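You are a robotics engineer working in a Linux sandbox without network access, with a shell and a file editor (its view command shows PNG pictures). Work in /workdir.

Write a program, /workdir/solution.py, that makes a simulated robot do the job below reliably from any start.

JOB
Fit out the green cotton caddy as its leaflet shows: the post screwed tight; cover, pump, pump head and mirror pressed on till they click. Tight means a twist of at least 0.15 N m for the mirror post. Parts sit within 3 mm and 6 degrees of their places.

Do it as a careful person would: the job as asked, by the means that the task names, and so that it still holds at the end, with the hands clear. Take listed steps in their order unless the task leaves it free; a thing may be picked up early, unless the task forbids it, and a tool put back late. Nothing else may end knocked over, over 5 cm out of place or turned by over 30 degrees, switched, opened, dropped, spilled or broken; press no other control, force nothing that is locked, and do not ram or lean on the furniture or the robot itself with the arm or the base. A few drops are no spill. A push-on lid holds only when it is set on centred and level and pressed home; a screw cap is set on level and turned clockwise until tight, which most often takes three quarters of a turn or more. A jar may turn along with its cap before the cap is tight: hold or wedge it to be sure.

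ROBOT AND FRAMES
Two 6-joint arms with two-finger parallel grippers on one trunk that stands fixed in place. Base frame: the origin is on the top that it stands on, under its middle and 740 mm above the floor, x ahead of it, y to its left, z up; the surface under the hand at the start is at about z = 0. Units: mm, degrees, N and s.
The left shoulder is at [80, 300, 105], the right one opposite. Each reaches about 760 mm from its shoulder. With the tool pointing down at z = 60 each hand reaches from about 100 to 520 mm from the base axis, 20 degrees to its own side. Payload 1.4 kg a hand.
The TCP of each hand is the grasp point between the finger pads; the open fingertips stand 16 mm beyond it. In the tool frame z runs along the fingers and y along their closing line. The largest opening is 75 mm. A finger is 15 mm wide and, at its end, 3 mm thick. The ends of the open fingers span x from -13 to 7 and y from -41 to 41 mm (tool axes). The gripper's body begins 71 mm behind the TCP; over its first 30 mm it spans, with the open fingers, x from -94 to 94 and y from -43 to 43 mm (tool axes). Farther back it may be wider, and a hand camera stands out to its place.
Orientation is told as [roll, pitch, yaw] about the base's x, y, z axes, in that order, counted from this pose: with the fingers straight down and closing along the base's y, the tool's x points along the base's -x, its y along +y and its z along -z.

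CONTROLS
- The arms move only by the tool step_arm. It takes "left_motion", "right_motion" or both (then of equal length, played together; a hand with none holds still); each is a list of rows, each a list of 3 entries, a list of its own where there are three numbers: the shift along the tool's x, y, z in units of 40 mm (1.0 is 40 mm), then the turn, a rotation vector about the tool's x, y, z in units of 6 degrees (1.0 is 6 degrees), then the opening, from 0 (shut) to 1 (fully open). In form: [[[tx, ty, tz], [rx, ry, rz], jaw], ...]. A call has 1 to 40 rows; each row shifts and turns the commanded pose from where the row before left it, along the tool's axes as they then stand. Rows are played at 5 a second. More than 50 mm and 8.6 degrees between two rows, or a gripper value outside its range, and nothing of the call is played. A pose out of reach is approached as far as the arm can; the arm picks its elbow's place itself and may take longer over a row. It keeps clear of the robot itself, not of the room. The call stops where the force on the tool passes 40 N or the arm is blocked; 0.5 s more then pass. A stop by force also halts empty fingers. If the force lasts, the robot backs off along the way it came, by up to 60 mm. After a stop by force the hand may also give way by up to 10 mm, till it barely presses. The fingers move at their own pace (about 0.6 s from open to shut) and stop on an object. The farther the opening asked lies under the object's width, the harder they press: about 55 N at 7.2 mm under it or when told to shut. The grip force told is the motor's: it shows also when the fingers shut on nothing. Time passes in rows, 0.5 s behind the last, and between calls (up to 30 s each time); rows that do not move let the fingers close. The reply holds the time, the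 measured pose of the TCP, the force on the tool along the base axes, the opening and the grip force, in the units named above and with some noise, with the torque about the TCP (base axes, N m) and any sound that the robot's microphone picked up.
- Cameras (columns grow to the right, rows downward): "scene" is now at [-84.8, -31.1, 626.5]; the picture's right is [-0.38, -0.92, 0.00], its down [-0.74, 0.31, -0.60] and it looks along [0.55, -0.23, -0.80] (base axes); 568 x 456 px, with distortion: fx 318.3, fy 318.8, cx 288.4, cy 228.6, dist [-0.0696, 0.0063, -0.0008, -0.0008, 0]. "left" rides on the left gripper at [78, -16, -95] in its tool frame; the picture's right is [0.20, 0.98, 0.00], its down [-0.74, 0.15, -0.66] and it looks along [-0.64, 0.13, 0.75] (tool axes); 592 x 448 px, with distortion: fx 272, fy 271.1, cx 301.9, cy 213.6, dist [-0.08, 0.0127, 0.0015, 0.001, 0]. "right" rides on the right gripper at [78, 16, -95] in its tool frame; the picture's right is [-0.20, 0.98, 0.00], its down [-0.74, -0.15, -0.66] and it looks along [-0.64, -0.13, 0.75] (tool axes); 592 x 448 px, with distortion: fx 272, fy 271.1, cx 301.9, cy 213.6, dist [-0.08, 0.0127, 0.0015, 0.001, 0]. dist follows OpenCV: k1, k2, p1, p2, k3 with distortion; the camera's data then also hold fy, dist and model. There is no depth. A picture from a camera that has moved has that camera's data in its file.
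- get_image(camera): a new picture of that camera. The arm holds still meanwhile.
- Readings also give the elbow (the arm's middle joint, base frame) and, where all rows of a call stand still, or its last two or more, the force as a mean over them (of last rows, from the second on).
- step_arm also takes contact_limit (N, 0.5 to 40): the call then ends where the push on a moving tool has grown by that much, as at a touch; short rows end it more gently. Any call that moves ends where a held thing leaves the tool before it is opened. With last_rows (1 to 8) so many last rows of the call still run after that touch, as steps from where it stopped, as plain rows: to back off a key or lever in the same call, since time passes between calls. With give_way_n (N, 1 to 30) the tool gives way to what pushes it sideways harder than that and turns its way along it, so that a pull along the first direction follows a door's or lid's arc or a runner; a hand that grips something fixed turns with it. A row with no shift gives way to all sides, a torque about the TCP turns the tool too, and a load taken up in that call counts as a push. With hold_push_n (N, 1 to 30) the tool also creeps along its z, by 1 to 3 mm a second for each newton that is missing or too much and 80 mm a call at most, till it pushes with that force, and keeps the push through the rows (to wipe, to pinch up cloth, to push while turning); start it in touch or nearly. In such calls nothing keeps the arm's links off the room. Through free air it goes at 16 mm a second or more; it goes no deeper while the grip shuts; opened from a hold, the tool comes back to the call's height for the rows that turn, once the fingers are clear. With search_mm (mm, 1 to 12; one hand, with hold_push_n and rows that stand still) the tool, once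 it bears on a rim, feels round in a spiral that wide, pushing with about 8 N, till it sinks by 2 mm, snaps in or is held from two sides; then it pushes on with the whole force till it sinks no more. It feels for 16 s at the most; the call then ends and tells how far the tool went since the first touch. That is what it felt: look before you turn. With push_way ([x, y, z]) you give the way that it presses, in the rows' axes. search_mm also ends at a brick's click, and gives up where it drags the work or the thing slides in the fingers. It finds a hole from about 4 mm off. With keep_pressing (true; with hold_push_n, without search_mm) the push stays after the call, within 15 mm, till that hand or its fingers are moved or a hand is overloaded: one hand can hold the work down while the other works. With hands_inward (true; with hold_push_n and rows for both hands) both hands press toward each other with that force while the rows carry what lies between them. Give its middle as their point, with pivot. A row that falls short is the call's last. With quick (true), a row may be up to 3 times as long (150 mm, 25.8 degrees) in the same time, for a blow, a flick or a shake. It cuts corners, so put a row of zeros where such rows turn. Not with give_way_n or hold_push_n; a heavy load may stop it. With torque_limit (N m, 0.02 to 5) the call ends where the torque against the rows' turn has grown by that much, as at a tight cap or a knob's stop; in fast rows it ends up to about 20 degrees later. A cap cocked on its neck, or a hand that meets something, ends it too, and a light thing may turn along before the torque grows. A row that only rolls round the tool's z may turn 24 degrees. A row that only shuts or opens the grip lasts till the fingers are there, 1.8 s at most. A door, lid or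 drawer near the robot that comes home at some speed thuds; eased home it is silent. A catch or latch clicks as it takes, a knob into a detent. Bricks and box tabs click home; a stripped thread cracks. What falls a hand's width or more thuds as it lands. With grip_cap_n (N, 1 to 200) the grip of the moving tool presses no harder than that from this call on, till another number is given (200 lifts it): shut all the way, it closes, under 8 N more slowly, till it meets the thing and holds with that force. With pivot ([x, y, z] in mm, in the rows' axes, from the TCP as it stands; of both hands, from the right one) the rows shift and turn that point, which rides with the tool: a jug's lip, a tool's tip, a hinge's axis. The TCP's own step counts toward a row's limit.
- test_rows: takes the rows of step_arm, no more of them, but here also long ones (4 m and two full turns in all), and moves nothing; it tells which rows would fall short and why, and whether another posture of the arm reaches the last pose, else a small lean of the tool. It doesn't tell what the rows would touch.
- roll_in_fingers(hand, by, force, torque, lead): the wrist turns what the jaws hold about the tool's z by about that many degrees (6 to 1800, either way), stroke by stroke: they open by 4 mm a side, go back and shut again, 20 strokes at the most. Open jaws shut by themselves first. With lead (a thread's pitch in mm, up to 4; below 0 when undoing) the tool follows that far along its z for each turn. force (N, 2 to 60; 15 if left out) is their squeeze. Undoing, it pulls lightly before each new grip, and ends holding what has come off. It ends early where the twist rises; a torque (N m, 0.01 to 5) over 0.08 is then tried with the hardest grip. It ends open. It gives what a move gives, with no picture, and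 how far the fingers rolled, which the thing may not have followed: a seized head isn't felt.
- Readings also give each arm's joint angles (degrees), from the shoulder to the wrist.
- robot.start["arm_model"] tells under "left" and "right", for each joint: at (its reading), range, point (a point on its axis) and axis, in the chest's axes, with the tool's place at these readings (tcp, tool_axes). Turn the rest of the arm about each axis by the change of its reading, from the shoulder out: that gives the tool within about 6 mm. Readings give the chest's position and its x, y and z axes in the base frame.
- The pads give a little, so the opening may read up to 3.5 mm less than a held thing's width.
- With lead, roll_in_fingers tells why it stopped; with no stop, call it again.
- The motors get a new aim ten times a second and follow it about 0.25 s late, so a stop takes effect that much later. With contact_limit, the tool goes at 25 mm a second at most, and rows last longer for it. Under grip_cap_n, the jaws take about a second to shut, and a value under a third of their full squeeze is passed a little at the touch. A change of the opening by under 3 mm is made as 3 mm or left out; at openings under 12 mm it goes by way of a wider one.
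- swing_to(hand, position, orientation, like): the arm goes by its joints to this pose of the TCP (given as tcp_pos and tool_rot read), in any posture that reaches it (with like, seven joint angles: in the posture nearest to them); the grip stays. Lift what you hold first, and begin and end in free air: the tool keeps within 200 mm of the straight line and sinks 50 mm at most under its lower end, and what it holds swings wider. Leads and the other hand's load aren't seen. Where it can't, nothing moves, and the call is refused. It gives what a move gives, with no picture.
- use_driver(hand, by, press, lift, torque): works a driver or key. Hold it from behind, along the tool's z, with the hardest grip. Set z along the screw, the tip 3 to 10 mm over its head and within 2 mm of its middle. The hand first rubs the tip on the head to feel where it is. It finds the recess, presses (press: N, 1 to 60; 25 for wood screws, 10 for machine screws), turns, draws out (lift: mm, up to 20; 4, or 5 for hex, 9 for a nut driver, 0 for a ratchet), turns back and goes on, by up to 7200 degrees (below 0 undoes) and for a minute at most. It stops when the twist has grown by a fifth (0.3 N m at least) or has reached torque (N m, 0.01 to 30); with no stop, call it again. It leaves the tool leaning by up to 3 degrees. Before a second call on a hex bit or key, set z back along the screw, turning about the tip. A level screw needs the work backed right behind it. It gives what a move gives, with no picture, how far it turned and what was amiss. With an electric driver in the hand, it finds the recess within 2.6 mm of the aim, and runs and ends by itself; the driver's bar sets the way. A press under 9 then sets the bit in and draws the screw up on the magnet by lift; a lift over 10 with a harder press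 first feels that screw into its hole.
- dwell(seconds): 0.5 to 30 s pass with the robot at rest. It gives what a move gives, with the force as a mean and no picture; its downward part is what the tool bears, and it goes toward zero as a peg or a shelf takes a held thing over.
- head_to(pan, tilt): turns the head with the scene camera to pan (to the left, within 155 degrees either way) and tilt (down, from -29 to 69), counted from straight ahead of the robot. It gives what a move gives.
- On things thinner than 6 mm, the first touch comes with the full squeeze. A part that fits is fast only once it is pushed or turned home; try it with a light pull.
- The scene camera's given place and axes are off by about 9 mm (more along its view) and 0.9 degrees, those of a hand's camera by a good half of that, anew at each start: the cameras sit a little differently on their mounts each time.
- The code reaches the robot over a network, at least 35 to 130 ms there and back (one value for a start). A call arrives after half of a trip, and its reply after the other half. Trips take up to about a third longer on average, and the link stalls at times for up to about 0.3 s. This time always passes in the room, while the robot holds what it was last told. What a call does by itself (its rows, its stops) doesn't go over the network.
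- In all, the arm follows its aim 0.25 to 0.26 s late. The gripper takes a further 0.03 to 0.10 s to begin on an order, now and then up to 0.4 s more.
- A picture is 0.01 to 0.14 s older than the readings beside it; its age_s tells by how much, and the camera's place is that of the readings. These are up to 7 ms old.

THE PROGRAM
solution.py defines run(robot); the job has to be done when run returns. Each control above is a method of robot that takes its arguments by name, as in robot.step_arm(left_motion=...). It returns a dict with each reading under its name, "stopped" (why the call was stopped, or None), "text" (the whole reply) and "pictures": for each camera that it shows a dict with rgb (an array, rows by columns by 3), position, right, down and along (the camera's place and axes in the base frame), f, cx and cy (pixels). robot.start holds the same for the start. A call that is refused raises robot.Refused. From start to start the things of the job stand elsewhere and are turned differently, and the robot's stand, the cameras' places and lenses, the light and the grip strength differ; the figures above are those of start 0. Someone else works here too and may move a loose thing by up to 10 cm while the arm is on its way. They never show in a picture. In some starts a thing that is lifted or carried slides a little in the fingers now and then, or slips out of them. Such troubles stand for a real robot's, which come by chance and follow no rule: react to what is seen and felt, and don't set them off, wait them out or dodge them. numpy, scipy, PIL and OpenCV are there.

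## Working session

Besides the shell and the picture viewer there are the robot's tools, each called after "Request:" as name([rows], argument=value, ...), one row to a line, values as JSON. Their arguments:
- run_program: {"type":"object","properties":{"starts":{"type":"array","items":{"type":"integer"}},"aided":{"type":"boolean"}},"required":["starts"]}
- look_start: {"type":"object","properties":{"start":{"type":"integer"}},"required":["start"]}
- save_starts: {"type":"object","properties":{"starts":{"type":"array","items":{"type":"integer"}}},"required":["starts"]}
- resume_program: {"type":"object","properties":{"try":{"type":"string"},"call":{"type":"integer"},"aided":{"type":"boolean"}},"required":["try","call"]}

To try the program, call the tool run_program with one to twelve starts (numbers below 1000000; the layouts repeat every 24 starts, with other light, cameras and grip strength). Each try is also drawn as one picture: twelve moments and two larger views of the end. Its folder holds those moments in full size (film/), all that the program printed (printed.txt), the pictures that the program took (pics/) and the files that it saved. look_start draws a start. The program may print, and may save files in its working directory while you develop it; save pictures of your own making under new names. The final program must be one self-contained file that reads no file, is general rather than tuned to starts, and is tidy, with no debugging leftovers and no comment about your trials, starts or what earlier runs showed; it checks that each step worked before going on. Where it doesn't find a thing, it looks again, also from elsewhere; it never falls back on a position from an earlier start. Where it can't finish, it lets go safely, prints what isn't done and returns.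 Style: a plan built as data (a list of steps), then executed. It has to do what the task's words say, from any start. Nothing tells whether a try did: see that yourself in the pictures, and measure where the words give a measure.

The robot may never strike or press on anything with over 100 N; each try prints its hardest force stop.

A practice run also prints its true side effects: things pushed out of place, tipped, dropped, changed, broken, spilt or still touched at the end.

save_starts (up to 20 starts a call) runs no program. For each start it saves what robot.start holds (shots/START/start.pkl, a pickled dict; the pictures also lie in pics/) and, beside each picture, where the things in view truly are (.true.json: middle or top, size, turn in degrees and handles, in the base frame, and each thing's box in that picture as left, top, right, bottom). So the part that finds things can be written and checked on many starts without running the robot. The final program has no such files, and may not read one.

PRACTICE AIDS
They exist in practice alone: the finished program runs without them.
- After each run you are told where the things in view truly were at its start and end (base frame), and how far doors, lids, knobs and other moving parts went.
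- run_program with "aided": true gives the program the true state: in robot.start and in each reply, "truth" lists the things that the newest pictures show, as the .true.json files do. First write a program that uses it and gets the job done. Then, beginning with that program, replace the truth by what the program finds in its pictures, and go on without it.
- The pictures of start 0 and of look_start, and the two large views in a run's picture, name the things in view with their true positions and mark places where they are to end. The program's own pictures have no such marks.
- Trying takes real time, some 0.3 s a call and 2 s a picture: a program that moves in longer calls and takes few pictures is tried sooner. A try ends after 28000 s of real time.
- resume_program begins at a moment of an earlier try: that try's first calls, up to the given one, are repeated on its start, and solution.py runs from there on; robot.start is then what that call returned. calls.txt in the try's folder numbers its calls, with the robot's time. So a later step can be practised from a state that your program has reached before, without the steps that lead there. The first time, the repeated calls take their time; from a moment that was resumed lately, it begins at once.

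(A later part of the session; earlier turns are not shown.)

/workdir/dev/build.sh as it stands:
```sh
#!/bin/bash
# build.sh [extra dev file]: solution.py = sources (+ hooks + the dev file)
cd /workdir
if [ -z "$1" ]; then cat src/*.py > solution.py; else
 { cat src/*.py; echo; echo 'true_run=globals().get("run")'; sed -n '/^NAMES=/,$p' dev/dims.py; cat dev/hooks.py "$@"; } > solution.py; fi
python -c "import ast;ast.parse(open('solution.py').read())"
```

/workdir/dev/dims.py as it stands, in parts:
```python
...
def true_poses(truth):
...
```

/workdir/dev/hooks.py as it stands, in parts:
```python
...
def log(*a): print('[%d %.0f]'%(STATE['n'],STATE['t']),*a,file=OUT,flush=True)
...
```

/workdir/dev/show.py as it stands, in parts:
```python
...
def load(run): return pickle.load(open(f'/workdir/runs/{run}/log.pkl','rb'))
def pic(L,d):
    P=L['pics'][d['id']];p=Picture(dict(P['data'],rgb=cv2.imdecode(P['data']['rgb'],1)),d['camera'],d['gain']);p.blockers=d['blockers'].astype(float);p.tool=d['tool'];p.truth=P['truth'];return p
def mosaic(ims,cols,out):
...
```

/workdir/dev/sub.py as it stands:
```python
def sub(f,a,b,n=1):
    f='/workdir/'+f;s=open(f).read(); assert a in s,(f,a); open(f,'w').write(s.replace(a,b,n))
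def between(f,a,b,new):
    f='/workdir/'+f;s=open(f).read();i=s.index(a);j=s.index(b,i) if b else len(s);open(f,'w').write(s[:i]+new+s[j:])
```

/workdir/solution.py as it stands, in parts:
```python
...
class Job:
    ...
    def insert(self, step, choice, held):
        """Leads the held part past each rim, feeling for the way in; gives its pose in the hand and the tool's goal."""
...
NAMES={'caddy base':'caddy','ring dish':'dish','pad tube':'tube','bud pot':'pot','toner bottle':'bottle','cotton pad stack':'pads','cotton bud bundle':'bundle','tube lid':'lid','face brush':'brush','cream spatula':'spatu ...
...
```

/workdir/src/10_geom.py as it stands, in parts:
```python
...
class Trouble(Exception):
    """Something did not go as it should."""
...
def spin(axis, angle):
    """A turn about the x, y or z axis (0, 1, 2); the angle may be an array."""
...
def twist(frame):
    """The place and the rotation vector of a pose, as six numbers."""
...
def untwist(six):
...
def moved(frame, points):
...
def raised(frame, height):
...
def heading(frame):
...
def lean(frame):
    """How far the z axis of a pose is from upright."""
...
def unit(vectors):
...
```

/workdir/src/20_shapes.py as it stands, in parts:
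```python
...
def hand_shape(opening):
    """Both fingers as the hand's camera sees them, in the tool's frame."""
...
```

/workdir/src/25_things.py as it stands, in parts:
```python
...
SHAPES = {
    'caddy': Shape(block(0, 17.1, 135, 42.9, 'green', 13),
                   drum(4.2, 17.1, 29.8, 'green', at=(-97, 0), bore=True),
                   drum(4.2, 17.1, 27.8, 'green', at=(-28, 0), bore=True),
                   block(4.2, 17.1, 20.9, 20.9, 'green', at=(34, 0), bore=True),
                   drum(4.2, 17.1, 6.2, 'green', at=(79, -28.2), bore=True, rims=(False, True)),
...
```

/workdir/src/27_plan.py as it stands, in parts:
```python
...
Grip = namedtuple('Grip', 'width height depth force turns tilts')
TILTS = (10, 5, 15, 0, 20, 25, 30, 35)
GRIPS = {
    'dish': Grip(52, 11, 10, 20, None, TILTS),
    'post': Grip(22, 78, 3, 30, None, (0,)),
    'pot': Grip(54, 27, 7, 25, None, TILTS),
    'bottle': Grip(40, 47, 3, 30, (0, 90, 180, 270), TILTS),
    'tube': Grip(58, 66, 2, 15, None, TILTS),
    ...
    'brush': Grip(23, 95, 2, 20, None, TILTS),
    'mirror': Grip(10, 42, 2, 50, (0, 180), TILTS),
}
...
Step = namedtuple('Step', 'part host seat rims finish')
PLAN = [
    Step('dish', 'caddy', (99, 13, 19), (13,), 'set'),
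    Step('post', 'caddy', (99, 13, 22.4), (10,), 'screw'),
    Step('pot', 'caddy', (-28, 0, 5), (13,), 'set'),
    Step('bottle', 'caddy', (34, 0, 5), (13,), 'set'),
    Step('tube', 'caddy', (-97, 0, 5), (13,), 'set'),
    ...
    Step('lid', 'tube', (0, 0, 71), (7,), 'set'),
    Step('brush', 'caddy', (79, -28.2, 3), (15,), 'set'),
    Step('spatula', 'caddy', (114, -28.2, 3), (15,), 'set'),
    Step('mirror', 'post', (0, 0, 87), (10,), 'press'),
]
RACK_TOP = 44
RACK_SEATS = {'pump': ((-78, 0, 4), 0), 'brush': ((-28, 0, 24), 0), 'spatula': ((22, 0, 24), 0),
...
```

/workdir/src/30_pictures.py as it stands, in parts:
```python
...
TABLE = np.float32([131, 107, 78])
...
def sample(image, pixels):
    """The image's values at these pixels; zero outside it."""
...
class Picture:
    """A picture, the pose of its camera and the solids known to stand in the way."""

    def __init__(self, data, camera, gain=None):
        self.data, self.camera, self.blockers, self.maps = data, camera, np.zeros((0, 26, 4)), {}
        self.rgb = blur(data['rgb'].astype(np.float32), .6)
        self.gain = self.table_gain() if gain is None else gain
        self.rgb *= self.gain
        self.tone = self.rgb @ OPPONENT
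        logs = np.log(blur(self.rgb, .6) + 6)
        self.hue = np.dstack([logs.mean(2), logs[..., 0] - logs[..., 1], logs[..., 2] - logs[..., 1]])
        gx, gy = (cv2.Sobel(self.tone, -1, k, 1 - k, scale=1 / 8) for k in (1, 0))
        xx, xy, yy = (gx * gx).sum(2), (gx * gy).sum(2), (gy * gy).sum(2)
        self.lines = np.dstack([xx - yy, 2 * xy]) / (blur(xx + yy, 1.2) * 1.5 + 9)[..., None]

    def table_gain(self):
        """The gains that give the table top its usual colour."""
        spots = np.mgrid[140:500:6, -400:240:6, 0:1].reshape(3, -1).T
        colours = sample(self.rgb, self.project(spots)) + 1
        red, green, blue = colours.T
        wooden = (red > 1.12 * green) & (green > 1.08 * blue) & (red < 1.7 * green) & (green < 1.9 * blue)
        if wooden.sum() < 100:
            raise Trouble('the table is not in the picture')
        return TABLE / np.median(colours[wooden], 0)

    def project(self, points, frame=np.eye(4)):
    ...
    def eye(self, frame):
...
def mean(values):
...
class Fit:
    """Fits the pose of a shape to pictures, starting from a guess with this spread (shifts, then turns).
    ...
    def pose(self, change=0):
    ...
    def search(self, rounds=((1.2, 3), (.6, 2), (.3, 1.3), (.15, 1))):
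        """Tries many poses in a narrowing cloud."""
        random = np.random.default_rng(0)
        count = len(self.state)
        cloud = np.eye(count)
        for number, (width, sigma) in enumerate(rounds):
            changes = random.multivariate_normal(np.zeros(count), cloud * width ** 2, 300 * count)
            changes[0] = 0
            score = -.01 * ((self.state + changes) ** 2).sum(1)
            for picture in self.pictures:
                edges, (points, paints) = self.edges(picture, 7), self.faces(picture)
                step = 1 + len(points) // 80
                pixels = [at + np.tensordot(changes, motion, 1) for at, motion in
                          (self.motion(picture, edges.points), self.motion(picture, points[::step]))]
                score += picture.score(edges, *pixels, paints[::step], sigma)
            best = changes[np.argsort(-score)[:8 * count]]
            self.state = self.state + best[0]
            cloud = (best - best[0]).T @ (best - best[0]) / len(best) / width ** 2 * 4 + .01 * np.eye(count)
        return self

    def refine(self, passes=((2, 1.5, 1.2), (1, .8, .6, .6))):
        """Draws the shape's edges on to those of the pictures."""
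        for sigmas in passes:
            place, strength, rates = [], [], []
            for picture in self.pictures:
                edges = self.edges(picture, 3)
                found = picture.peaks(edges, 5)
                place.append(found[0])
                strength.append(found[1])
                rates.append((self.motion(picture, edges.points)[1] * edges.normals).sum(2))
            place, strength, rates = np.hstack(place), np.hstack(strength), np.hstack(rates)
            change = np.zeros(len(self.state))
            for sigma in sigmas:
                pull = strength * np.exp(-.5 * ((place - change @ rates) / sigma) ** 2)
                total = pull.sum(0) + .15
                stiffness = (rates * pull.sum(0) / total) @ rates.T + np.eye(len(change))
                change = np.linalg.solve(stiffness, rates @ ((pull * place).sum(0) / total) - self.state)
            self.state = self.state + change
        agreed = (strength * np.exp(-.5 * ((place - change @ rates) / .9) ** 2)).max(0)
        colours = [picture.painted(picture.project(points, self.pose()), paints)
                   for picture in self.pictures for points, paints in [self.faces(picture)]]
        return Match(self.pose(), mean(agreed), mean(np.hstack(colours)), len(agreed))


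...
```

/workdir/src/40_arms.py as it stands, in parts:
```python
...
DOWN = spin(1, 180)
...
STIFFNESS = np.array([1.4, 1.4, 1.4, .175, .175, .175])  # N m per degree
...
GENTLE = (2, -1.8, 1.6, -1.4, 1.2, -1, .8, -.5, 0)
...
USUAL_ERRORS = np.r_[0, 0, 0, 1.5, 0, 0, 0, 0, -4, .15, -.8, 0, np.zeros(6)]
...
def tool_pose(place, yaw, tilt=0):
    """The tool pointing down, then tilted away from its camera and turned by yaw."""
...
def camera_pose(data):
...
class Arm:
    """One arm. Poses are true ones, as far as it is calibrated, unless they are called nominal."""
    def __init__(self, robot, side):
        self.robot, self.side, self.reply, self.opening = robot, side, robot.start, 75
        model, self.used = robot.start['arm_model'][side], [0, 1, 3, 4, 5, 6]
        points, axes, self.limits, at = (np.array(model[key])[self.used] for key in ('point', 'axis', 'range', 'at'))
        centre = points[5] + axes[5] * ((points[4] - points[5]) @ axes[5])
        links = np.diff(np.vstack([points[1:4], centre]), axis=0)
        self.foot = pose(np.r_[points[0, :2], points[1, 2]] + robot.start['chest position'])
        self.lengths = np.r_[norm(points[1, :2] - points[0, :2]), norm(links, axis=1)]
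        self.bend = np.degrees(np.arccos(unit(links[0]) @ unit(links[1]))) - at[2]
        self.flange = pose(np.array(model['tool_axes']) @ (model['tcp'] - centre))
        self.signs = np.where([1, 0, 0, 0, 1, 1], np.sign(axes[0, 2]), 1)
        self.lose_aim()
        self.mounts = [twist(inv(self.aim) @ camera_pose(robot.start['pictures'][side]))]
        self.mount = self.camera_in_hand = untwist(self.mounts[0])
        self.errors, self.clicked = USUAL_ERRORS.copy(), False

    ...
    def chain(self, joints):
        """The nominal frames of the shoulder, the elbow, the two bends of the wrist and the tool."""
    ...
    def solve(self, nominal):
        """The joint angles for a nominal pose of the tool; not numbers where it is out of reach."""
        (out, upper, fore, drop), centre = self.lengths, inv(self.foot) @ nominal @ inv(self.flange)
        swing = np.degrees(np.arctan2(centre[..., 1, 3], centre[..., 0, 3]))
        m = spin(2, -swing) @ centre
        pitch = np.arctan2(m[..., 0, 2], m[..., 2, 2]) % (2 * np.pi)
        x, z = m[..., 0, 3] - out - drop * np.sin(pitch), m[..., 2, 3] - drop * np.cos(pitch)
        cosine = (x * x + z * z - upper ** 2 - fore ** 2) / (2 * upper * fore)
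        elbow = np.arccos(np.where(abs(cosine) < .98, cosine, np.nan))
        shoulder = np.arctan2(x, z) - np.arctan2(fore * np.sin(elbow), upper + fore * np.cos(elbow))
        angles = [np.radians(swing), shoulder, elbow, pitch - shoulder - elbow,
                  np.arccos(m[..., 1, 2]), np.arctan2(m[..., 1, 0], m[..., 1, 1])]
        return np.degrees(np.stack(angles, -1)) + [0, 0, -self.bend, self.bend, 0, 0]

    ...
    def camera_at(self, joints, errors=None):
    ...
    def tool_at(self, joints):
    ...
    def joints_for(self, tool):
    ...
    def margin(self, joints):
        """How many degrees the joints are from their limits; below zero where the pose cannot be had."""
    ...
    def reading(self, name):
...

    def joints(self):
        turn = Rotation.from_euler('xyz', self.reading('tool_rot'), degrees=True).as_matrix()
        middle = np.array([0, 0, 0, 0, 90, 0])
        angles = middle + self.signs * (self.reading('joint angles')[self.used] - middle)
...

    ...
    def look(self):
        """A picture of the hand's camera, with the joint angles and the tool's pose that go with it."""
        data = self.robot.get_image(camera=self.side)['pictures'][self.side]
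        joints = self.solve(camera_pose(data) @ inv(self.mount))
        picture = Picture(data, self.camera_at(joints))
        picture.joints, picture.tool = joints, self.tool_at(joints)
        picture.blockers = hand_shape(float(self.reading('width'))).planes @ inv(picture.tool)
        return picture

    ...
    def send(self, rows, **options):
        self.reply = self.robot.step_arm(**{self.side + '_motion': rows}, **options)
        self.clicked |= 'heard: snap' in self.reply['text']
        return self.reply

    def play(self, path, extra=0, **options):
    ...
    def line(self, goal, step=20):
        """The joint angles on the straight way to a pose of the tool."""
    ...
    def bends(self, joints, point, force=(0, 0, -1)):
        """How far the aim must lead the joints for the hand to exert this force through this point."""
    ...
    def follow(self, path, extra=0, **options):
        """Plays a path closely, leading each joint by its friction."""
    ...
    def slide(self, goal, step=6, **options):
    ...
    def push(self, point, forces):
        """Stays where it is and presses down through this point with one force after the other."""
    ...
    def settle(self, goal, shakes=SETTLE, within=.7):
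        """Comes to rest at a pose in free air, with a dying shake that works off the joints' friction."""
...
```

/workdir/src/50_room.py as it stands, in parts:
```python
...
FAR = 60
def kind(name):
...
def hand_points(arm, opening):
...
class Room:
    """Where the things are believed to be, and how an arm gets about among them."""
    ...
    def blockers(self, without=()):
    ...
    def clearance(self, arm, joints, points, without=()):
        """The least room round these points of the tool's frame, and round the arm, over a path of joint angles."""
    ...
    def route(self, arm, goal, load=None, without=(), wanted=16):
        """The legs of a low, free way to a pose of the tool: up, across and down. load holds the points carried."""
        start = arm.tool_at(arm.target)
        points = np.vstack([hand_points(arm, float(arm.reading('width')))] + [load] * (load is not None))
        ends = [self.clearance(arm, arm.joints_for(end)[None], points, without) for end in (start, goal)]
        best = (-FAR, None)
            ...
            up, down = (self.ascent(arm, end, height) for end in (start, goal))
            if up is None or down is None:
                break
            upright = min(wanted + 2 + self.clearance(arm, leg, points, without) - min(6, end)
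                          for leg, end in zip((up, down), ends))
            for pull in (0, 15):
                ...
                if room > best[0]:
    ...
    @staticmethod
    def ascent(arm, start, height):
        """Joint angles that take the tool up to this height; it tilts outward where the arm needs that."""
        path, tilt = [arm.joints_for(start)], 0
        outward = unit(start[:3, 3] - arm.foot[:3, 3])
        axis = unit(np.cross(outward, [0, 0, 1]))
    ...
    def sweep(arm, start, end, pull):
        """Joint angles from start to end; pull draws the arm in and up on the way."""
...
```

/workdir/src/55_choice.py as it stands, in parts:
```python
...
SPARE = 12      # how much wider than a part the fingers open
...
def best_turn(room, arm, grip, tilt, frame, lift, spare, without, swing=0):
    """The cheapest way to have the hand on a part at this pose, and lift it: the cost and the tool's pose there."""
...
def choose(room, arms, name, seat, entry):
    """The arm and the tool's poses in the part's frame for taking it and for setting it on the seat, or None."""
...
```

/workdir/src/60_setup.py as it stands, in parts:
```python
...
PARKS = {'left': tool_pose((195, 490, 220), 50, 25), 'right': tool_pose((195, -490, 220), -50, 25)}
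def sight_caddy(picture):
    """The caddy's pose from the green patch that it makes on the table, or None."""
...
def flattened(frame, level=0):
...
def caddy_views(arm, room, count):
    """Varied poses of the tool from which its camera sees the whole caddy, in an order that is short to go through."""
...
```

```bash
cd /workdir; cp -r src src_016; cat > /tmp/e.py <<'E'
exec(open('/workdir/dev/sub.py').read())
sub('src/27_plan.py',"'mirror': Grip(10, 42, 2, 50, (0, 180), TILTS)","'mirror': Grip(64, 48, 0, 50, (90, 270), TILTS)")
sub('src/27_plan.py',"""    Step('brush', 'caddy', (79, -28.2, 3), (15,), 'set'),
    Step('spatula', 'caddy', (114, -28.2, 3), (15,), 'set'),
""","""    Step('spatula', 'caddy', (114, -28.2, 3), (15,), 'set'),
    Step('brush', 'caddy', (79, -28.2, 3), (15,), 'set'),
""")
sub('src/27_plan.py',"RACK_TOP = 44","PLAY = {'tube': .6, 'pot': .8, 'bottle': 1.2, 'pump': 1.3, 'post': .8}   # how far a host may stand off its seat\nRACK_TOP = 44")
f='src/30_pictures.py'
sub(f,"""    def __init__(self, data, camera, gain=None):""","""    def __init__(self, data, camera, usual_gain=None):""")
sub(f,"self.gain = self.table_gain() if gain is None else gain","self.gain = self.table_gain(usual_gain)")
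sub(f,'''    def table_gain(self):
        """The gains that give the table top its usual colour."""''','''    def table_gain(self, usual):
        """The gains that give the table top its known colour; the usual ones where too little of it shows."""''')
sub(f,"""        if wooden.sum() < 100:
            raise Trouble('the table is not in the picture')
        return TABLE / np.median(colours[wooden], 0)
""","""        if wooden.sum() >= 500:
            return TABLE / np.median(colours[wooden], 0)
        if usual is None:
            raise Trouble('the table is not in the picture')
        return usual
""")
sub(f,"score = -.01 * ((self.state + changes) ** 2).sum(1)","score = -.02 * ((self.state + changes) ** 2).sum(1)")
sub(f,"""                total = pull.sum(0) + .15
""","""                total = (pull.sum(0) + .15) * max(1, place.shape[1] / 50 / len(self.pictures))
""")
f='src/40_arms.py'
sub(f,"""        self.flange =""","""        self.limits[2, 0] = 15 - self.bend
        self.flange =""")
sub(f,"self.errors, self.clicked = USUAL_ERRORS.copy(), False","self.errors, self.clicked, self.gains = USUAL_ERRORS.copy(), False, []")
sub(f,"""        data = self.robot.get_image(camera=self.side)['pictures'][self.side]
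""","""        data = self.listen(self.robot.get_image(camera=self.side))['pictures'][self.side]
""")
sub(f,"""        picture = Picture(data, self.camera_at(joints))
""","""        picture = Picture(data, self.camera_at(joints), np.median(self.gains, 0) if self.gains else None)
        self.gains.append(picture.gain)
""")
sub(f,"picture.blockers = hand_shape(","picture.fingers = hand_shape(")
sub(f,"""        self.reply = self.robot.step_arm(**{self.side + '_motion': rows}, **options)
        self.clicked |= 'heard: snap' in self.reply['text']
        return self.reply
""","""        self.reply = self.listen(self.robot.step_arm(**{self.side + '_motion': rows}, **options))
        return self.reply
""")
sub(f,"""    def joints(self):""","""    def listen(self, reply):
        self.clicked |= 'heard: snap' in reply['text']
        return reply

    def joints(self):""")
sub(f,"np.where(abs(cosine) < .98, cosine, np.nan)","np.where(abs(cosine) < 1, cosine, np.nan)")
f='src/50_room.py'
between(f,"        start = arm.tool_at(arm.target)\n","            if up is None","""        ends = np.array([arm.target, arm.joints_for(goal)])
        if arm.margin(ends[1]) < 0:
            raise Trouble('a pose is out of the %s hand\\'s reach' % arm.side)
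        points = np.vstack([hand_points(arm, float(arm.reading('width')))] + [load] * (load is not None))
        rooms = [self.clearance(arm, end[None], points, without) for end in ends]
        best = (-FAR, None)
        for height in np.arange(arm.tool_at(ends)[:, 2, 3].min(), 300, 15):
            up, down = (self.ascent(arm, end, height) for end in ends)
""")
sub(f,"zip((up, down), ends))","zip((up, down), rooms))")
sub(f,"""    def ascent(arm, start, height):""","""    def ascent(arm, joints, height):""")
sub(f,"""        path, tilt = [arm.joints_for(start)], 0
""","""        path, start, tilt = [joints], arm.tool_at(joints), 0
""")
E
python /tmp/e.py
cat > src/70_job.py <<'E'
# ---------------------------------------------------------------- the job

PECKS = (0, 0, 0, .7, -.7, 0, 1.4, -1.4, 0, .7, -.7, 2.1, -2.1, 0, 1.4, -1.4)   # side steps while feeling for a way in


class Hold:
    """A part in a hand. Its pose in the tool's frame is measured anew in each picture, starting from the anchor."""

    def __init__(self, name, choice, anchor, home):
        self.name, self.choice, self.arm, self.home = name, choice, choice.arm, home
        self.grip, self.shape = GRIPS[kind(name)], SHAPES[kind(name)]
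        self.anchor = self.pose = anchor

    def foot(self):
        return (self.arm.tool() @ self.pose)[:3, 3]

    def tool_for(self, seat):
        """The tool's pose that has the part upright on this seat."""
        return seat @ self.choice.release @ inv(self.pose @ self.choice.grasp)

    def load(self):
        return moved(self.pose, self.shape.hull)

    def lower_by(self, height):
        """Corrects the part's height, as felt at a touch, without changing where it shows in the picture."""
        sight = (self.pose - self.arm.camera_in_hand)[:3, 3]
        shift = pose(-height * sight / (sight @ self.pose[:3, 2]))
        self.anchor, self.pose = shift @ self.pose, shift @ self.pose


class Job:
    def __init__(self, robot):
        self.robot, self.room = robot, Room()
        self.arms = {side: Arm(robot, side) for side in ('right', 'left')}
        self.scene_error, self.fitted, self.hold = np.eye(4), [], None

    def overview(self):
        data = self.robot.get_image(camera='scene')['pictures']['scene']
        return Picture(data, self.scene_error @ camera_pose(data))

    def travel(self, arm, goal, load=None, without=(), wanted=16):
        for leg in self.room.route(arm, goal, load, without, wanted):
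            if not arm.play(leg):
                raise Trouble('the %s arm was stopped on its way' % arm.side)

    def park(self, arm):
        if norm(arm.tool()[:3, 3] - PARKS[arm.side][:3, 3]) > 50:
            self.travel(arm, PARKS[arm.side], wanted=25)

    def stand_clear(self):
        """Lifts both hands from wherever they start and swings them out of the scene camera's way."""
        for arm in self.arms.values():
            start = arm.tool()
            lifted = tool_pose(start[:3, 3] + [20, 0, 85], heading(start @ DOWN), 25)
            arm.play(arm.line(raised(start, 15)))
            arm.play(arm.line(lifted))
            arm.play(Room.sweep(arm, arm.joints_for(lifted), arm.joints_for(PARKS[arm.side]), 0))
        self.robot.head_to(pan=-10, tilt=52)

    def find_caddy(self):
        picture = self.overview()
        found = sight_caddy(picture)
        if found is None:
            raise Trouble('the caddy is not to be seen')
        self.room.poses['caddy'] = flattened(found)
        self.scene_error = self.room.poses['caddy'] @ inv(found) @ self.scene_error

    def calibrate(self, arm):
        caddy, sights, pictures = self.room.poses['caddy'], [], []
        for tool in caddy_views(arm, self.room, 10):
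            self.travel(arm, tool, wanted=20 if sights else 35)
            arm.settle(tool, within=2)
            picture = arm.look()
            arm.mounts.append(twist(inv(arm.chain(arm.joints())[-1]) @ camera_pose(picture.data)))
            guess = caddy
            for spread in ([8, 8, 8, 3, 3, 3],) * (2 if len(sights) < 3 else 0) + ([4, 4, 4, 1.5, 1.5, 1.5],):
                match = self.measure(picture, 'caddy', spread, guess, picture.camera)
                guess = match.pose
            if match.edges > .6 and match.seen > 150:
                pictures.append(picture)
                sights.append((picture.joints, inv(picture.camera) @ match.pose))
                arm.calibrate(sights, caddy)
        arm.mount = untwist(np.mean(arm.mounts, 0))
        sights = [(arm.solve(camera_pose(p.data) @ inv(arm.mount)), seen) for p, (_, seen) in zip(pictures, sights)]
        misfits = arm.calibrate(sights, caddy)
        blend = dict(picture.data, rgb=np.mean([p.data['rgb'] for p in pictures], 0))
        fingers = Fit([Picture(blend, np.eye(4), picture.gain)], hand_shape(75), inv(arm.camera_in_hand),
                      [1.5, 1.5, 2, .1, .1, .1], floor=-999).search().refine()
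        arm.camera_in_hand = inv(fingers.pose)
        self.park(arm)
        return misfits

    # ---- measuring

    def measure(self, picture, name, spread, guess=None, about=None):
        """Fits a thing to a hand's picture, minding what stands in front of it."""
        guess = self.room.poses[name] if guess is None else guess
        picture.blockers = np.vstack([picture.fingers, self.room.blockers([name])])
        if self.hold and self.hold.name != name:
            picture.blockers = np.vstack([picture.blockers, self.hold.shape.opaque @ inv(picture.tool @ self.hold.pose)])
        return Fit([picture], SHAPES[kind(name)], guess, spread, about).search().refine()

    def move_caddy(self, frame):
        change = frame @ inv(self.room.poses['caddy'])
        for name in ['caddy'] + self.fitted:
            self.room.poses[name] = change @ self.room.poses[name]

    def seat(self, step):
        return pose(moved(self.room.poses[step.host], step.seat), (0, 0, heading(self.room.poses['caddy'])))

    def see_seat(self, picture, step, first):
        """The step's seat as this picture shows it. The first look also follows the caddy where it has shifted."""
        seat, width = self.seat(step), 3 if first else 1.5
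        caddy = self.measure(picture, 'caddy', [width, width, .7, .2, .2, width / 3], about=flattened(seat))
        log('  caddy', twist(inv(seat) @ caddy.pose @ inv(self.room.poses['caddy']) @ seat), np.round(caddy[1:], 2).tolist())
        seen = caddy.edges > .45 and caddy.seen > 60
        shift = caddy.pose @ inv(self.room.poses['caddy']) if seen else np.eye(4)
        if step.host != 'caddy':
            play, guess = PLAY[step.host] + (not seen), shift @ self.room.poses[step.host]
            host = self.measure(picture, step.host, [play, play, .5, .5, .5, .5], guess, shift @ seat)
            log('  host', twist(inv(shift @ seat) @ host.pose @ inv(guess) @ shift @ seat), np.round(host[1:], 2).tolist())
            if host.edges > .4 and host.seen > 20:
                shift = host.pose @ inv(guess) @ shift
            elif not seen:
                raise Trouble('the %s is not where it was' % step.host)
        elif not seen:
            raise Trouble('the caddy is not where it was')
        if first and seen and caddy.seen > 150:
            self.move_caddy(flattened(caddy.pose))
        return flattened(shift @ seat, (shift @ seat)[2, 3])

    def see_part(self, picture, name, width):
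        """Measures a part where it stands; gives its pose."""
        frame, leaning = self.room.poses[name], 4 * (name in ('brush', 'spatula'))
        flat = GRIPS[kind(name)].turns is not None
        match = self.measure(picture, name, [width, width, .6, leaning, leaning, 2 * width * flat])
        log('  part', twist(inv(frame) @ match.pose), np.round(match[1:], 2).tolist())
        if match.edges < .25:
            raise Trouble('the %s is not where it was' % name)
        self.room.poses[name] = raised(match.pose, frame[2, 3] - match.pose[2, 3])
        return match.pose

    def see_held(self, picture):
        """Measures the held part in the fingers, and notices when it has slid there."""
        hold = self.hold
        guess = picture.tool @ hold.anchor
        about = guess @ pose((0, 0, hold.grip.height), (0, 0, heading(hold.choice.grasp @ DOWN)))
        match, slid = (self.measure(picture, hold.name, spread, guess, about)
                       for spread in ([1, .5, .6, 1.2, 2.5, 1], [3, .7, 6, 2, 8, 1]))
        log('  held', twist(inv(about) @ match.pose @ inv(guess) @ about), np.round(match[1:], 2).tolist(), 'wide', twist(inv(about) @ slid.pose @ inv(guess) @ about), round(slid.edges, 2), hold.arm.reading('width'))
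        if slid.edges > match.edges + .1:
            log('  SLID')
            match, hold.anchor = slid, inv(picture.tool) @ slid.pose
        if match.edges < .3 or hold.arm.reading('width') < hold.grip.width * .6:
            raise Trouble('the %s is not in the hand as it should be' % hold.name)
        hold.pose = inv(picture.tool) @ match.pose

    def line_up(self, step, first=False):
        """Looks at the held part and at its seat; gives the seat."""
        picture = self.hold.arm.look()
        self.see_held(picture)
        return self.see_seat(picture, step, first)

    # ---- handling

    @staticmethod
    def headroom(arm, tool, name):
        """How far to raise the tool from a grip on this part for the fingers to be over it, as far as the arm can."""
        heights = np.arange(SHAPES[kind(name)].height - GRIPS[kind(name)].height + 25, 0, -3)
        return next((h for h in heights if arm.margin(arm.joints_for(raised(tool, h))) > 2.5), 0)

    def fetch(self, name, choice):
        """Takes a part from where it stands and lifts it."""
        arm, grip, poses = choice.arm, GRIPS[kind(name)], self.room.poses
        for other in self.arms.values():
            if other is not arm:
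                self.park(other)
        arm.grip(grip.width + SPARE)
        above = self.headroom(arm, poses[name] @ choice.grasp, name)
        self.travel(arm, raised(poses[name] @ choice.grasp, above))
        for height, width in ((above - 8, 5), (0, 2)):
            self.see_part(arm.look(), name, width)
            arm.slide(raised(poses[name] @ choice.grasp, height))
        picture = arm.look()
        held = inv(picture.tool) @ self.see_part(picture, name, 1.5)
        log('  grasp off', twist(inv(choice.grasp) @ inv(held)))
        width = arm.shut(grip.force)
        log('  width', width, arm.reading('grip_force'))
        home = poses.pop(name)
        self.hold = Hold(name, choice, pose((0, -(held @ [0, 0, grip.height, 1])[1], 0)) @ held, home)
        arm.slide(raised(arm.tool_at(arm.target), RACK_TOP - home[2, 3] + 12 if home[2, 3] > 2 else 20), 10)
        self.see_held(arm.look())

    def pass_rim(self, step, seat, rim):
        """Pecks with the held part till it sinks past a rim at this height over the seat; gives the seat."""
        hold, arm, bias = self.hold, self.hold.arm, np.zeros(3)
        aim = hold.tool_for(seat)
        arm.slide(raised(aim, rim + 4), 4)
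        seat = self.line_up(step)
        log('  at', rim, 0, hold.foot() - seat[:3, 3])
        for number, aside in enumerate(PECKS):
            bias[:2] = np.clip(bias[:2] - .6 * (arm.tool() @ hold.pose - aim @ hold.pose)[:2, 3], -2, 2)
            aim = pose(aside * unit(aim[:3, 0] * [1, 1, 0])) @ hold.tool_for(seat)
            clear = raised(arm.tool(), max(0, rim + 2 - (hold.foot() - seat[:3, 3])[2]))
            tools = [clear] + [pose(bias + [0, 0, rim + z]) @ aim for z in (3, 3, 1, -1, -3, -5, -7)]
            arm.follow(arm.joints_for(np.array(tools)))
            seat = self.line_up(step)
            over = (hold.foot() - seat[:3, 3])[2] - rim
            log('  at', rim, number + 1, hold.foot() - seat[:3, 3], 'bias', bias, 'lag', round(arm.tool()[2, 3] - tools[-1][2, 3], 1), arm.reading('ft_force'))
            if over < -2.5:
                return seat
            hold.lower_by(np.clip(.7 * over, -1.5, 1.5))
        raise Trouble('the %s does not go in' % step.part)

    def press_home(self, step, seat):
        """Lowers the held part on to its seat and presses as its step needs; tells whether it is home."""
        hold, arm, point = self.hold, self.hold.arm, seat[:3, 3]
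        if step.finish == 'slide':
            return arm.slide(raised(hold.tool_for(seat), step.rims[0] - 14), 4)
        arm.slide(hold.tool_for(seat), 4)
        for force in {'press': (8, 12, 16, 20, 25, 30, 35), 'set': (3, 6, 9), 'screw': (0, 3)}[step.finish]:
            arm.push(point, [force] * 3)
            short = (hold.foot() - point)[2]
            log('  push', force, hold.foot() - point, arm.reading('ft_force'))
            home = {'press': arm.clicked, 'set': short < 2.5, 'screw': short < 5.5}[step.finish]
            if home:
                break
        arm.push(point, [0] * 2)
        log('  low', hold.foot() - point)
        return home

    def place(self, step):
        """Takes the held part to its seat and fits it there."""
        hold, arm = self.hold, self.hold.arm
        self.travel(arm, raised(hold.tool_for(self.seat(step)), step.rims[0] + 16), hold.load(), wanted=12)
        seat, arm.clicked = self.line_up(step, True), False
        for rim in step.rims:
            seat = self.pass_rim(step, seat, rim)
        for _ in range(3):
            if self.press_home(step, seat):
                break
            seat = self.pass_rim(step, seat, step.rims[-1])
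        else:
            raise Trouble('the %s does not go home' % step.part)
        if step.finish == 'screw':
            self.screw(arm, seat[:3, 3])
        self.fitted.append(step.part)
        self.let_go(self.seat(step) @ hold.choice.release @ inv(hold.choice.grasp), 7)
        picture = arm.look()
        seat = self.see_seat(picture, step, True)
        guess = pose((seat - self.seat(step))[:3, 3]) @ self.room.poses[step.part]
        match = self.measure(picture, step.part, [1, 1, 3, 1.5, 1.5, 1], guess)
        log('  seated', twist(inv(guess) @ match.pose), np.round(match[1:], 2).tolist())

    def let_go(self, frame, spare):
        """Opens the fingers round the held part, which stands at this pose, and lifts the hand off it."""
        hold, arm = self.hold, self.hold.arm
        arm.play(arm.joints()[None])
        arm.grip(hold.grip.width + spare)
        self.room.poses[hold.name], self.hold = frame, None
        arm.slide(raised(arm.tool(), self.headroom(arm, arm.tool(), hold.name)), 8)

    def hold_caddy(self, arm):
        """Sets the shut fingers into the caddy's far well and presses on its floor."""
        spot = (self.room.poses['caddy'] @ pose((-100, 0, 4)))[:3, 3]
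        offset = spot - arm.foot[:3, 3]
        for tilt in (30, 25, 20, 15, 10, 5):
            tool = tool_pose(spot, np.degrees(np.arctan2(offset[1], offset[0])), tilt) @ pose((-3, 0, -16))
            if arm.margin(arm.joints_for(tool)) > 4:
                break
        arm.grip(0, 20)
        self.travel(arm, raised(tool, 30))
        arm.slide(tool)
        arm.push(spot, [4, 8, 10, 10])
        log('  holding', tilt, arm.reading('ft_force'))
        return tool

    @staticmethod
    def stroke(arm, foot, way):
        """The joint angles that turn the tool round the upright through this point, as far as the arm can."""
        level = tool_pose((*foot[:2], arm.tool()[2, 3]), heading(arm.tool() @ DOWN))
        path = arm.joints_for(level @ spin(2, way * np.arange(0, 250, 6)))
        return path[:np.argmax(np.r_[arm.margin(path), 0][1:] < 4) + 1]

    def screw(self, arm, foot):
        """Turns the post clockwise, stroke by stroke, until the wrist bends under the twist."""
        other = self.arms['left']
        holding = self.hold_caddy(other)
        for number in range(14):
            path = self.stroke(arm, foot, 1)
            for part in np.array_split(path, 1 + len(path) // 11):
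                part = np.vstack([part, part[-1:]])
                arm.follow(part, 3 * arm.bends(part, foot))
                bend = (arm.target - arm.joints())[5] * STIFFNESS[5]
                log('  turn', number, 'z', round(arm.tool()[2, 3], 1), 'twist', round(bend, 2), arm.reading('ft_torque') * 100)
                if bend > .24:
                    other.slide(raised(holding, 40))
                    return
            arm.play(arm.joints()[None])
            arm.grip(40)
            arm.follow(self.stroke(arm, foot, -1))
            arm.settle(arm.tool_at(arm.target), GENTLE, 2)
            arm.shut(45)
        raise Trouble('the post does not get tight')

    def do(self, step):
        short = step.rims[0] - 14 if step.finish == 'slide' else 0
        choice = choose(self.room, self.arms.values(), step.part, raised(self.seat(step), short), step.rims[0] - short)
        if choice is None:
            raise Trouble('no hand can bring the %s to its place' % step.part)
        log('STEP', step.part, choice.arm.side, 'tilt', round(lean(choice.grasp @ DOWN)), 'cost', round(choice.cost, 1))
        self.fetch(step.part, choice)
        self.place(step)
E
cat >> src/40_arms.py <<'E'

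    def shut(self, force):
        """Shuts the fingers, which takes a while when their force is capped."""
        self.grip(0, force)
        return self.grip(0, force)
E
sed -i 's/^def pic(L,d):/def pic(L,d):/; s/d\[.camera.\],d\[.gain.\]);p.blockers/d["camera"],d["gain"]);p.blockers/' dev/show.py
python dev/t4.py
```

```text
9.918651580810547
dish     r5:3   r0:4   r5:3   r5:3   r5:3   r0:3   r5:3   r10:3  r10:3  r0:4   r10:3  r10:3  r10:3  r5:3   r5:3   r5:3   r5:3   r5:3   r10:3  r10:3 
post     r0:2   r0:2   r0:2   r0:2   r0:2   r0:2   r0:2   r0:3   r0:2   r0:2   r0:3   r0:2   r0:2   r0:2   r0:2   r0:2   r0:2   r0:2   r0:2   r0:2  
pot      r5:3   r5:3   l5:3   l15:4  l10:4  r5:3   l5:3   r10:4  l5:3   r5:3   r10:4  l5:3   r10:4  l10:4  l10:4  r10:3  l20:5  r15:4  r10:4  l5:3  
bottle   l25:5  l25:4  l20:6  l20:5  l20:4  l20:5  l20:4  l15:4  l15:4  r30:6  l15:4  l15:4  l15:4  l20:4  l20:4  l25:4  l15:4  --     l20:4  l15:3 
tube     r10:2  r10:2  l10:2  l10:2  l10:2  l10:2  l10:2  l10:2  l10:2  r10:2  l10:2  l10:2  l10:2  l10:2  l10:2  r10:2  l10:2  l10:2  l10:2  l5:2  
pads 1   l10:5  r5:4   l5:5   l5:5   l5:4   l10:5  l5:5   l5:4   l5:4   r5:5   l0:4   l5:5   l5:4   l5:5   l5:5   l10:5  l5:4   l5:5   l5:4   l5:4  
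pads 2   l10:5  l10:5  l5:5   l5:4   l5:4   r15:6  l5:4   l5:4   l5:4   l10:5  l5:4   l5:4   l5:4   l5:4   l5:4   l10:5  l5:4   l5:4   l5:4   l5:4  
bundle   r20:4  r10:3  l10:3  l10:3  l10:3  r10:3  l10:3  l15:3  l10:3  r15:3  l10:2  l20:4  l10:3  l10:3  l10:3  l15:4  l10:3  l10:3  l10:3  l15:3 
pump     r15:6  ?      r15:8  r15:7  r15:6  ?      r15:6  r15:7  r15:7  r0:5   r15:7  r15:7  r15:7  r15:6  r0:8   ?      r15:6  r15:7  r15:7  r15:7 
cover    r10:2  r10:2  r10:2  r10:2  r10:2  r10:2  r10:2  r10:3  r10:3  r10:2  r10:2  r10:2  r10:2  r10:2  r10:3  r10:3  r10:2  r10:3  r10:2  r10:2 
head     r10:2  r10:2  r5:2   r5:3   r10:2  r5:2   r10:2  r10:2  r10:2  r10:2  r5:2   r10:2  r10:2  r10:2  r5:2   r10:2  r10:2  r10:2  r5:3   r5:3  
lid      l10:3  l10:3  l5:3   l5:3   l5:2   l10:3  l5:2   l5:3   l5:2   l10:3  l5:3   l5:2   l5:2   l5:3   l5:2   l10:3  l5:3   l5:3   l5:3   l5:2  
spatula  r10:3  r10:3  r10:3  r10:3  r10:3  r10:4  r10:2  r10:3  r10:2  r10:4  r10:3  r10:3  r10:3  r10:3  r10:3  r5:4   r10:2  r10:3  r10:3  r10:3 
brush    r10:2  ?      r10:2  r10:1  r10:2  r10:2  r10:2  r10:2  r10:2  ?      r10:2  r10:1  r10:2  r10:2  r10:1  ?      r10:1  r10:2  r10:2  r10:2 
mirror   r10:2  r10:2  r10:2  r10:2  r10:3  r10:2  r10:3  r10:3  r10:5  r10:2  r10:2  r10:2  r10:3  r10:3  r10:2  r10:2  r10:4  r10:3  r10:3  r10:2 
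```

```bash
cd /workdir; cat > dev/t5.py <<'E'
from lib import *
import json
class R: pass
def world(i):
    r=R();r.start=pickle.load(open(f'/workdir/shots/{i}/start.pkl','rb'));tp=true_poses(json.load(open(f'/workdir/shots/{i}/pics/000_scene.true.json'))['things'])
    room=Room();k=0
    for n,T in tp:
        if n=='pads':k+=1;n='pads %d'%k
        room.poses[n]=T
    if 'pump' in room.poses and 'mirror' in room.poses:
        a,b=room.poses['pump'][:2,3],room.poses['mirror'][:2,3];room.poses['rack']=pose((*a,0),(0,0,np.degrees(np.arctan2(*(b-a)[::-1]))))@pose((78,0,0))
    return r,room,[Arm(r,h) for h in('right','left')]
if __name__=='__main__':
  for a in sys.argv[1:]:
    i,part=a.split(':');r,room,arms=world(int(i))
    for st in PLAN:
        seat=pose(moved(room.poses[st.host],st.seat),(0,0,heading(room.poses['caddy'])))
        if st.part==part:break
        room.poses[st.part]=seat
    g=GRIPS[kind(part)];F=room.poses[part];print(a,F[:3,3],round(heading(F)),'seat',seat[:3,3],round(heading(seat)))
    for arm in arms:
      for tilt in sorted(g.tilts):
        lift=RACK_TOP-F[2,3]+15 if F[2,3]>2 else 30
        o=[best_turn(room,arm,g,tilt,F,lift,SPARE,[part]),best_turn(room,arm,g,tilt,seat,st.rims[0]+14,7,[part])]
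        if o[0][1] is not None or o[1][1] is not None:print(' ',arm.side,tilt,[(round(c,1),None if t is None else round(heading(t@DOWN))) for c,t in o])
E
python dev/t5.py 17:bottle 3:pump 9:bottle
```

```text
17:bottle [538. 151.   0.] -87 seat [291.41 -88.99   5.  ] -91
  right 0 [(inf, None), (np.float64(1.0), 89)]
  right 5 [(inf, None), (np.float64(1.5), 89)]
  right 10 [(inf, None), (np.float64(1.4), 89)]
  right 15 [(inf, None), (np.float64(1.6), 89)]
  right 20 [(inf, None), (np.float64(1.0), 89)]
  right 25 [(inf, None), (np.float64(1.0), -1)]
  right 30 [(inf, None), (np.float64(0.9), -1)]
  right 35 [(inf, None), (np.float64(0.9), -1)]
  left 5 [(inf, None), (np.float64(2.9), -1)]
  left 10 [(inf, None), (np.float64(1.9), -91)]
  left 15 [(inf, None), (np.float64(0.9), -91)]
  left 20 [(inf, None), (np.float64(0.5), -91)]
  left 25 [(inf, None), (np.float64(0.3), -91)]
  left 30 [(inf, None), (np.float64(0.3), -91)]
  left 35 [(inf, None), (np.float64(0.3), -91)]
3:pump [ 241. -343.    4.] -83 seat [241.14 -82.75  23.  ] -83
  right 0 [(np.float64(6.0), -118), (np.float64(1.2), 50)]
  right 5 [(np.float64(5.9), -118), (np.float64(1.4), 50)]
  right 10 [(np.float64(5.7), 2), (np.float64(1.7), 50)]
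  right 15 [(np.float64(3.4), 2), (np.float64(2.0), 50)]
  right 20 [(np.float64(3.5), 17), (np.float64(2.3), 50)]
  right 25 [(np.float64(3.8), 32), (np.float64(2.6), 50)]
  right 30 [(np.float64(4.2), 32), (np.float64(2.9), 50)]
  right 35 [(np.float64(4.5), 32), (np.float64(3.1), 50)]
  left 10 [(inf, None), (np.float64(2.6), -65)]
  left 15 [(inf, None), (np.float64(2.0), -65)]
  left 20 [(inf, None), (np.float64(2.3), -65)]
  left 25 [(inf, None), (np.float64(2.6), -65)]
  left 30 [(inf, None), (np.float64(2.9), -65)]
  left 35 [(inf, None), (np.float64(3.1), -65)]
9:bottle [452.  73.   0.] -102 seat [ 290.19 -186.98    5.  ] -88
  right 0 [(inf, None), (np.float64(1.7), 92)]
  right 5 [(inf, None), (np.float64(1.6), 2)]
  right 10 [(inf, None), (np.float64(1.3), 2)]
  right 15 [(inf, None), (np.float64(1.3), 2)]
  right 20 [(inf, None), (np.float64(1.0), 2)]
  right 25 [(inf, None), (np.float64(0.7), 2)]
  right 30 [(np.float64(0.4), 78), (np.float64(0.6), 2)]
  right 35 [(np.float64(0.9), 78), (np.float64(0.6), 2)]
  left 0 [(np.float64(3.2), 78), (inf, None)]
  left 5 [(np.float64(0.9), -12), (inf, None)]
  left 10 [(np.float64(0.1), -12), (inf, None)]
  left 15 [(np.float64(0.1), -12), (inf, None)]
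  left 20 [(np.float64(0.3), -12), (inf, None)]
  left 25 [(np.float64(0.6), -12), (np.float64(1.1), -88)]
  left 30 [(np.float64(1.2), -12), (np.float64(0.2), -88)]
  left 35 [(np.float64(1.4), -102), (np.float64(0.2), -88)]
```

```bash
cd /workdir; cat > /tmp/m.py <<'E'
import sys;sys.path.insert(0,'/workdir/dev')
from show import *
ims=[]
for i in (17,1,6,9,12,15):
    im=cv2.imread(f'/workdir/shots/{i}/pics/000_scene.png')[20:400,:480];cv2.putText(im,str(i),(4,14),0,.5,(0,255,255));ims.append(im)
mosaic(ims,3,'s.png')
import json,collections
for i in range(20):
    print(i,[(t['name'],[round(x) for x in t['centre']],t.get('size'),t['yaw']) for t in json.load(open(f'/workdir/shots/{i}/pics/000_scene.true.json'))['things'] if t['name'] not in NAMES][:3])
E
python /tmp/m.py | cut -c1-260
```

```text
0 []
1 [('drawer divider', [411, 276, 17], [69.0, 3.0, 25.0], -90.0), ('drawer divider', [455, 276, 17], [69.0, 3.0, 25.0], -90.0)]
2 []
3 []
4 []
5 [('drawer divider', [411, 276, 17], [69.0, 3.0, 25.0], -90.0)]
6 []
7 []
8 []
9 [('drawer divider', [411, 276, 17], [69.0, 3.0, 25.0], -90.0)]
10 []
11 []
12 []
13 []
14 []
15 [('drawer divider', [411, 276, 17], [69.0, 3.0, 25.0], -90.0), ('drawer divider', [455, 276, 17], [69.0, 3.0, 25.0], -90.0)]
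16 []
17 []
18 []
19 []
```

View /workdir/v/s.png

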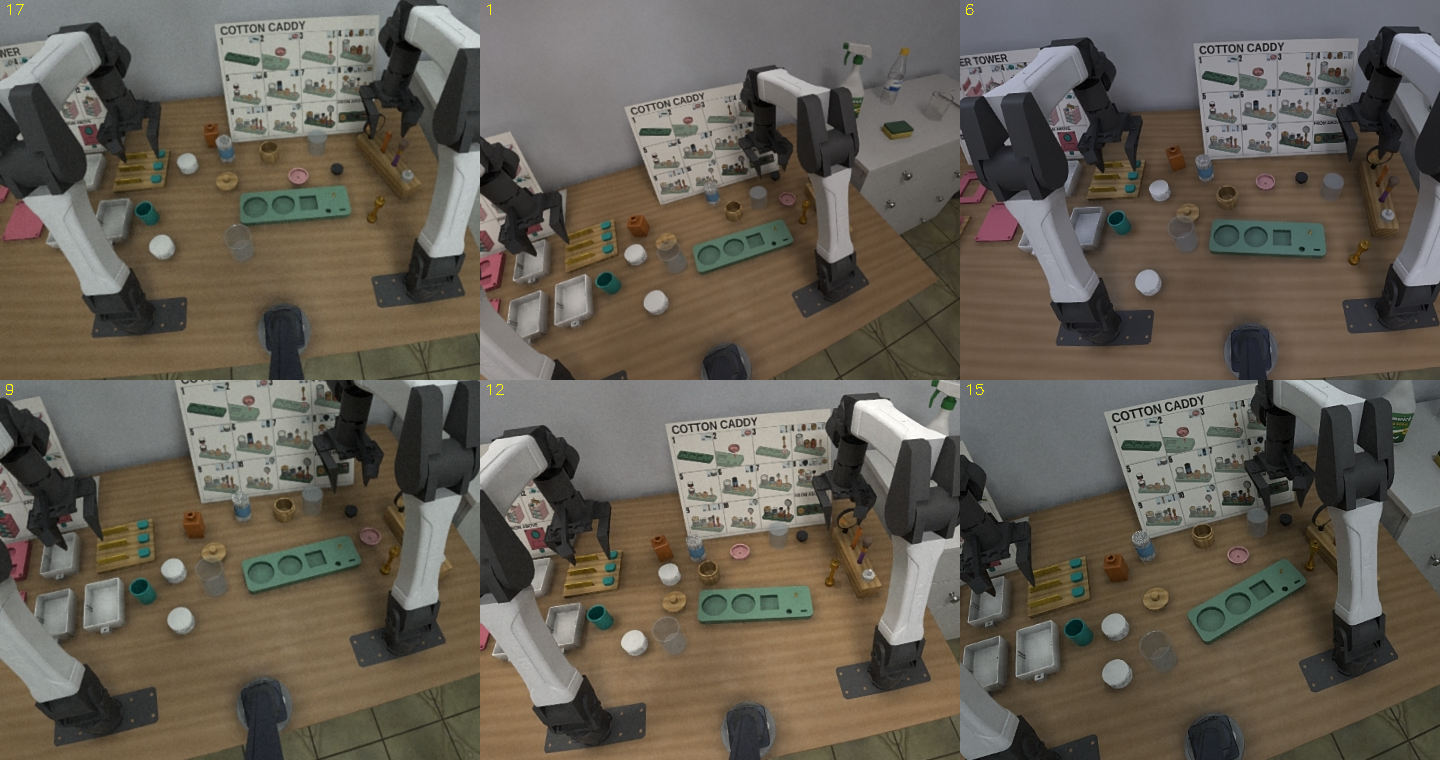

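```bash
cd /workdir; cat > /tmp/m.py <<'E'
import sys;sys.path.insert(0,'/workdir/dev')
from show import *
ims=[]
for i in (17,1,6,9,12,15,3,8,18):
    d=pickle.load(open(f'/workdir/shots/{i}/start.pkl','rb'))['pictures']['scene'];p=Picture(d,camera_pose(d))
    g=np.moveaxis(np.mgrid[720:100:-2,500:-550:-2,0:1],0,-1)[:,:,0]
    im=np.clip(sample(p.rgb,p.project(g))[:,:,::-1]*1.2,0,255).astype(np.uint8).copy()
    for x in (200,300,400,500,600):cv2.line(im,(0,(720-x)//2),(12,(720-x)//2),(0,255,255));cv2.putText(im,str(x),(14,(720-x)//2+4),0,.35,(0,255,255))
    for y in range(-500,501,100):cv2.line(im,((500-y)//2,0),((500-y)//2,310),(0,120,120)) if y in(200,0,-400) else 0
    cv2.line(im,(0,(720-525)//2),(600,(720-525)//2),(0,0,255))
    cv2.putText(im,str(i),(4,14),0,.5,(0,255,255));ims.append(im)
mosaic(ims,3,'s.png')
E
python /tmp/m.py | cut -c1-260
```

```text
(no output)
```

View /workdir/v/s.png

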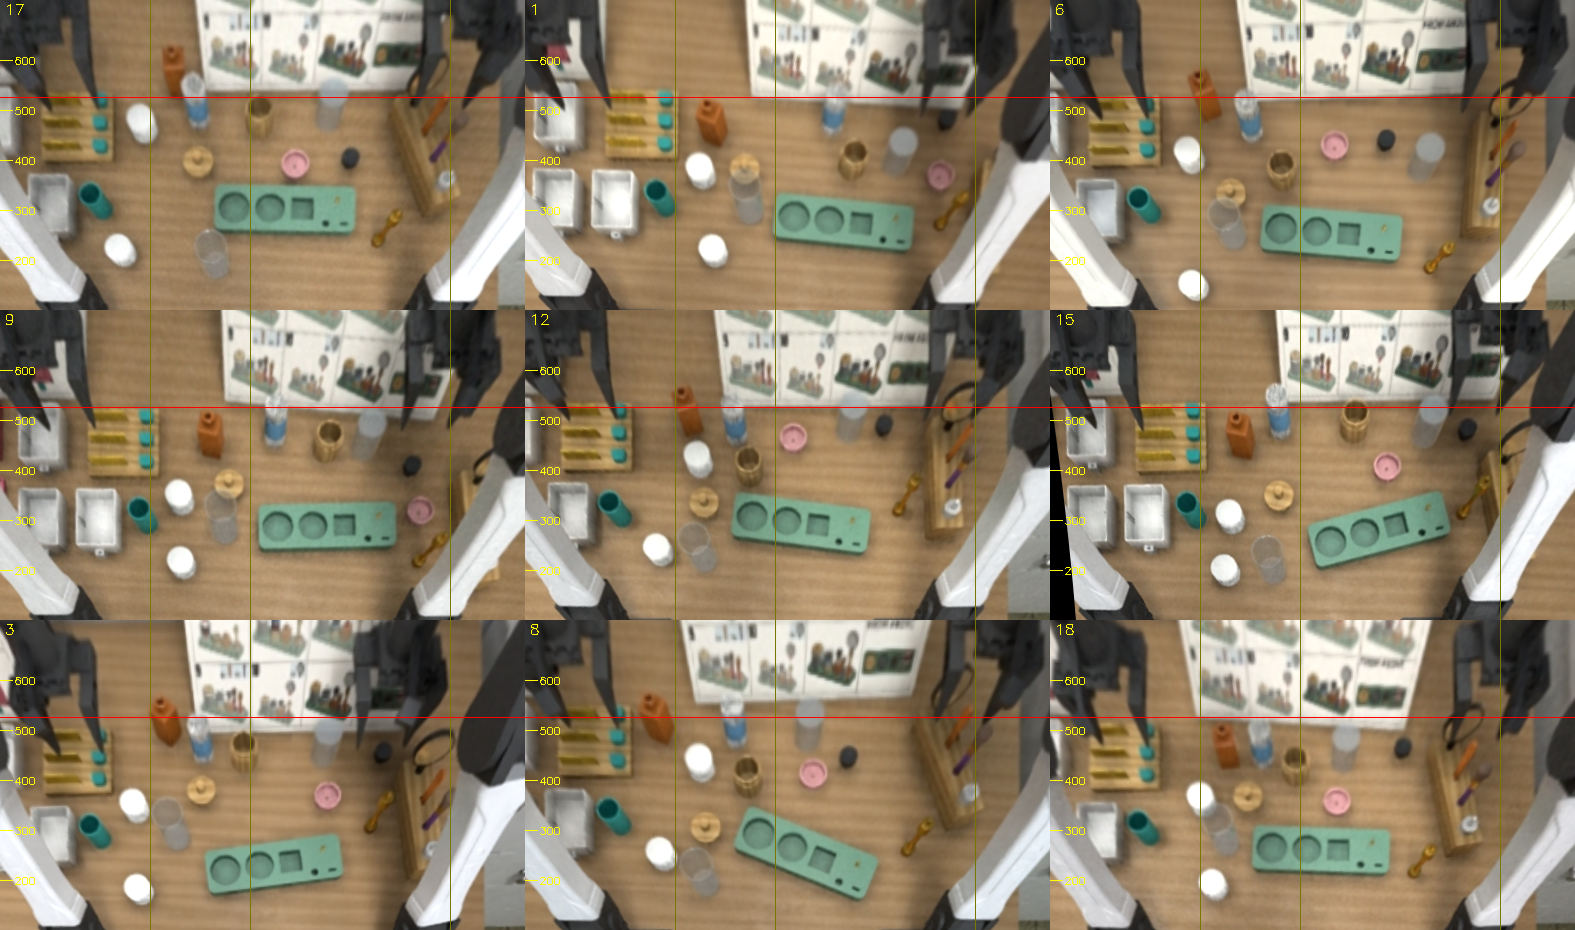

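```bash
cd /workdir; dev/build.sh dev/x3.py
```

```text
(no output)
```

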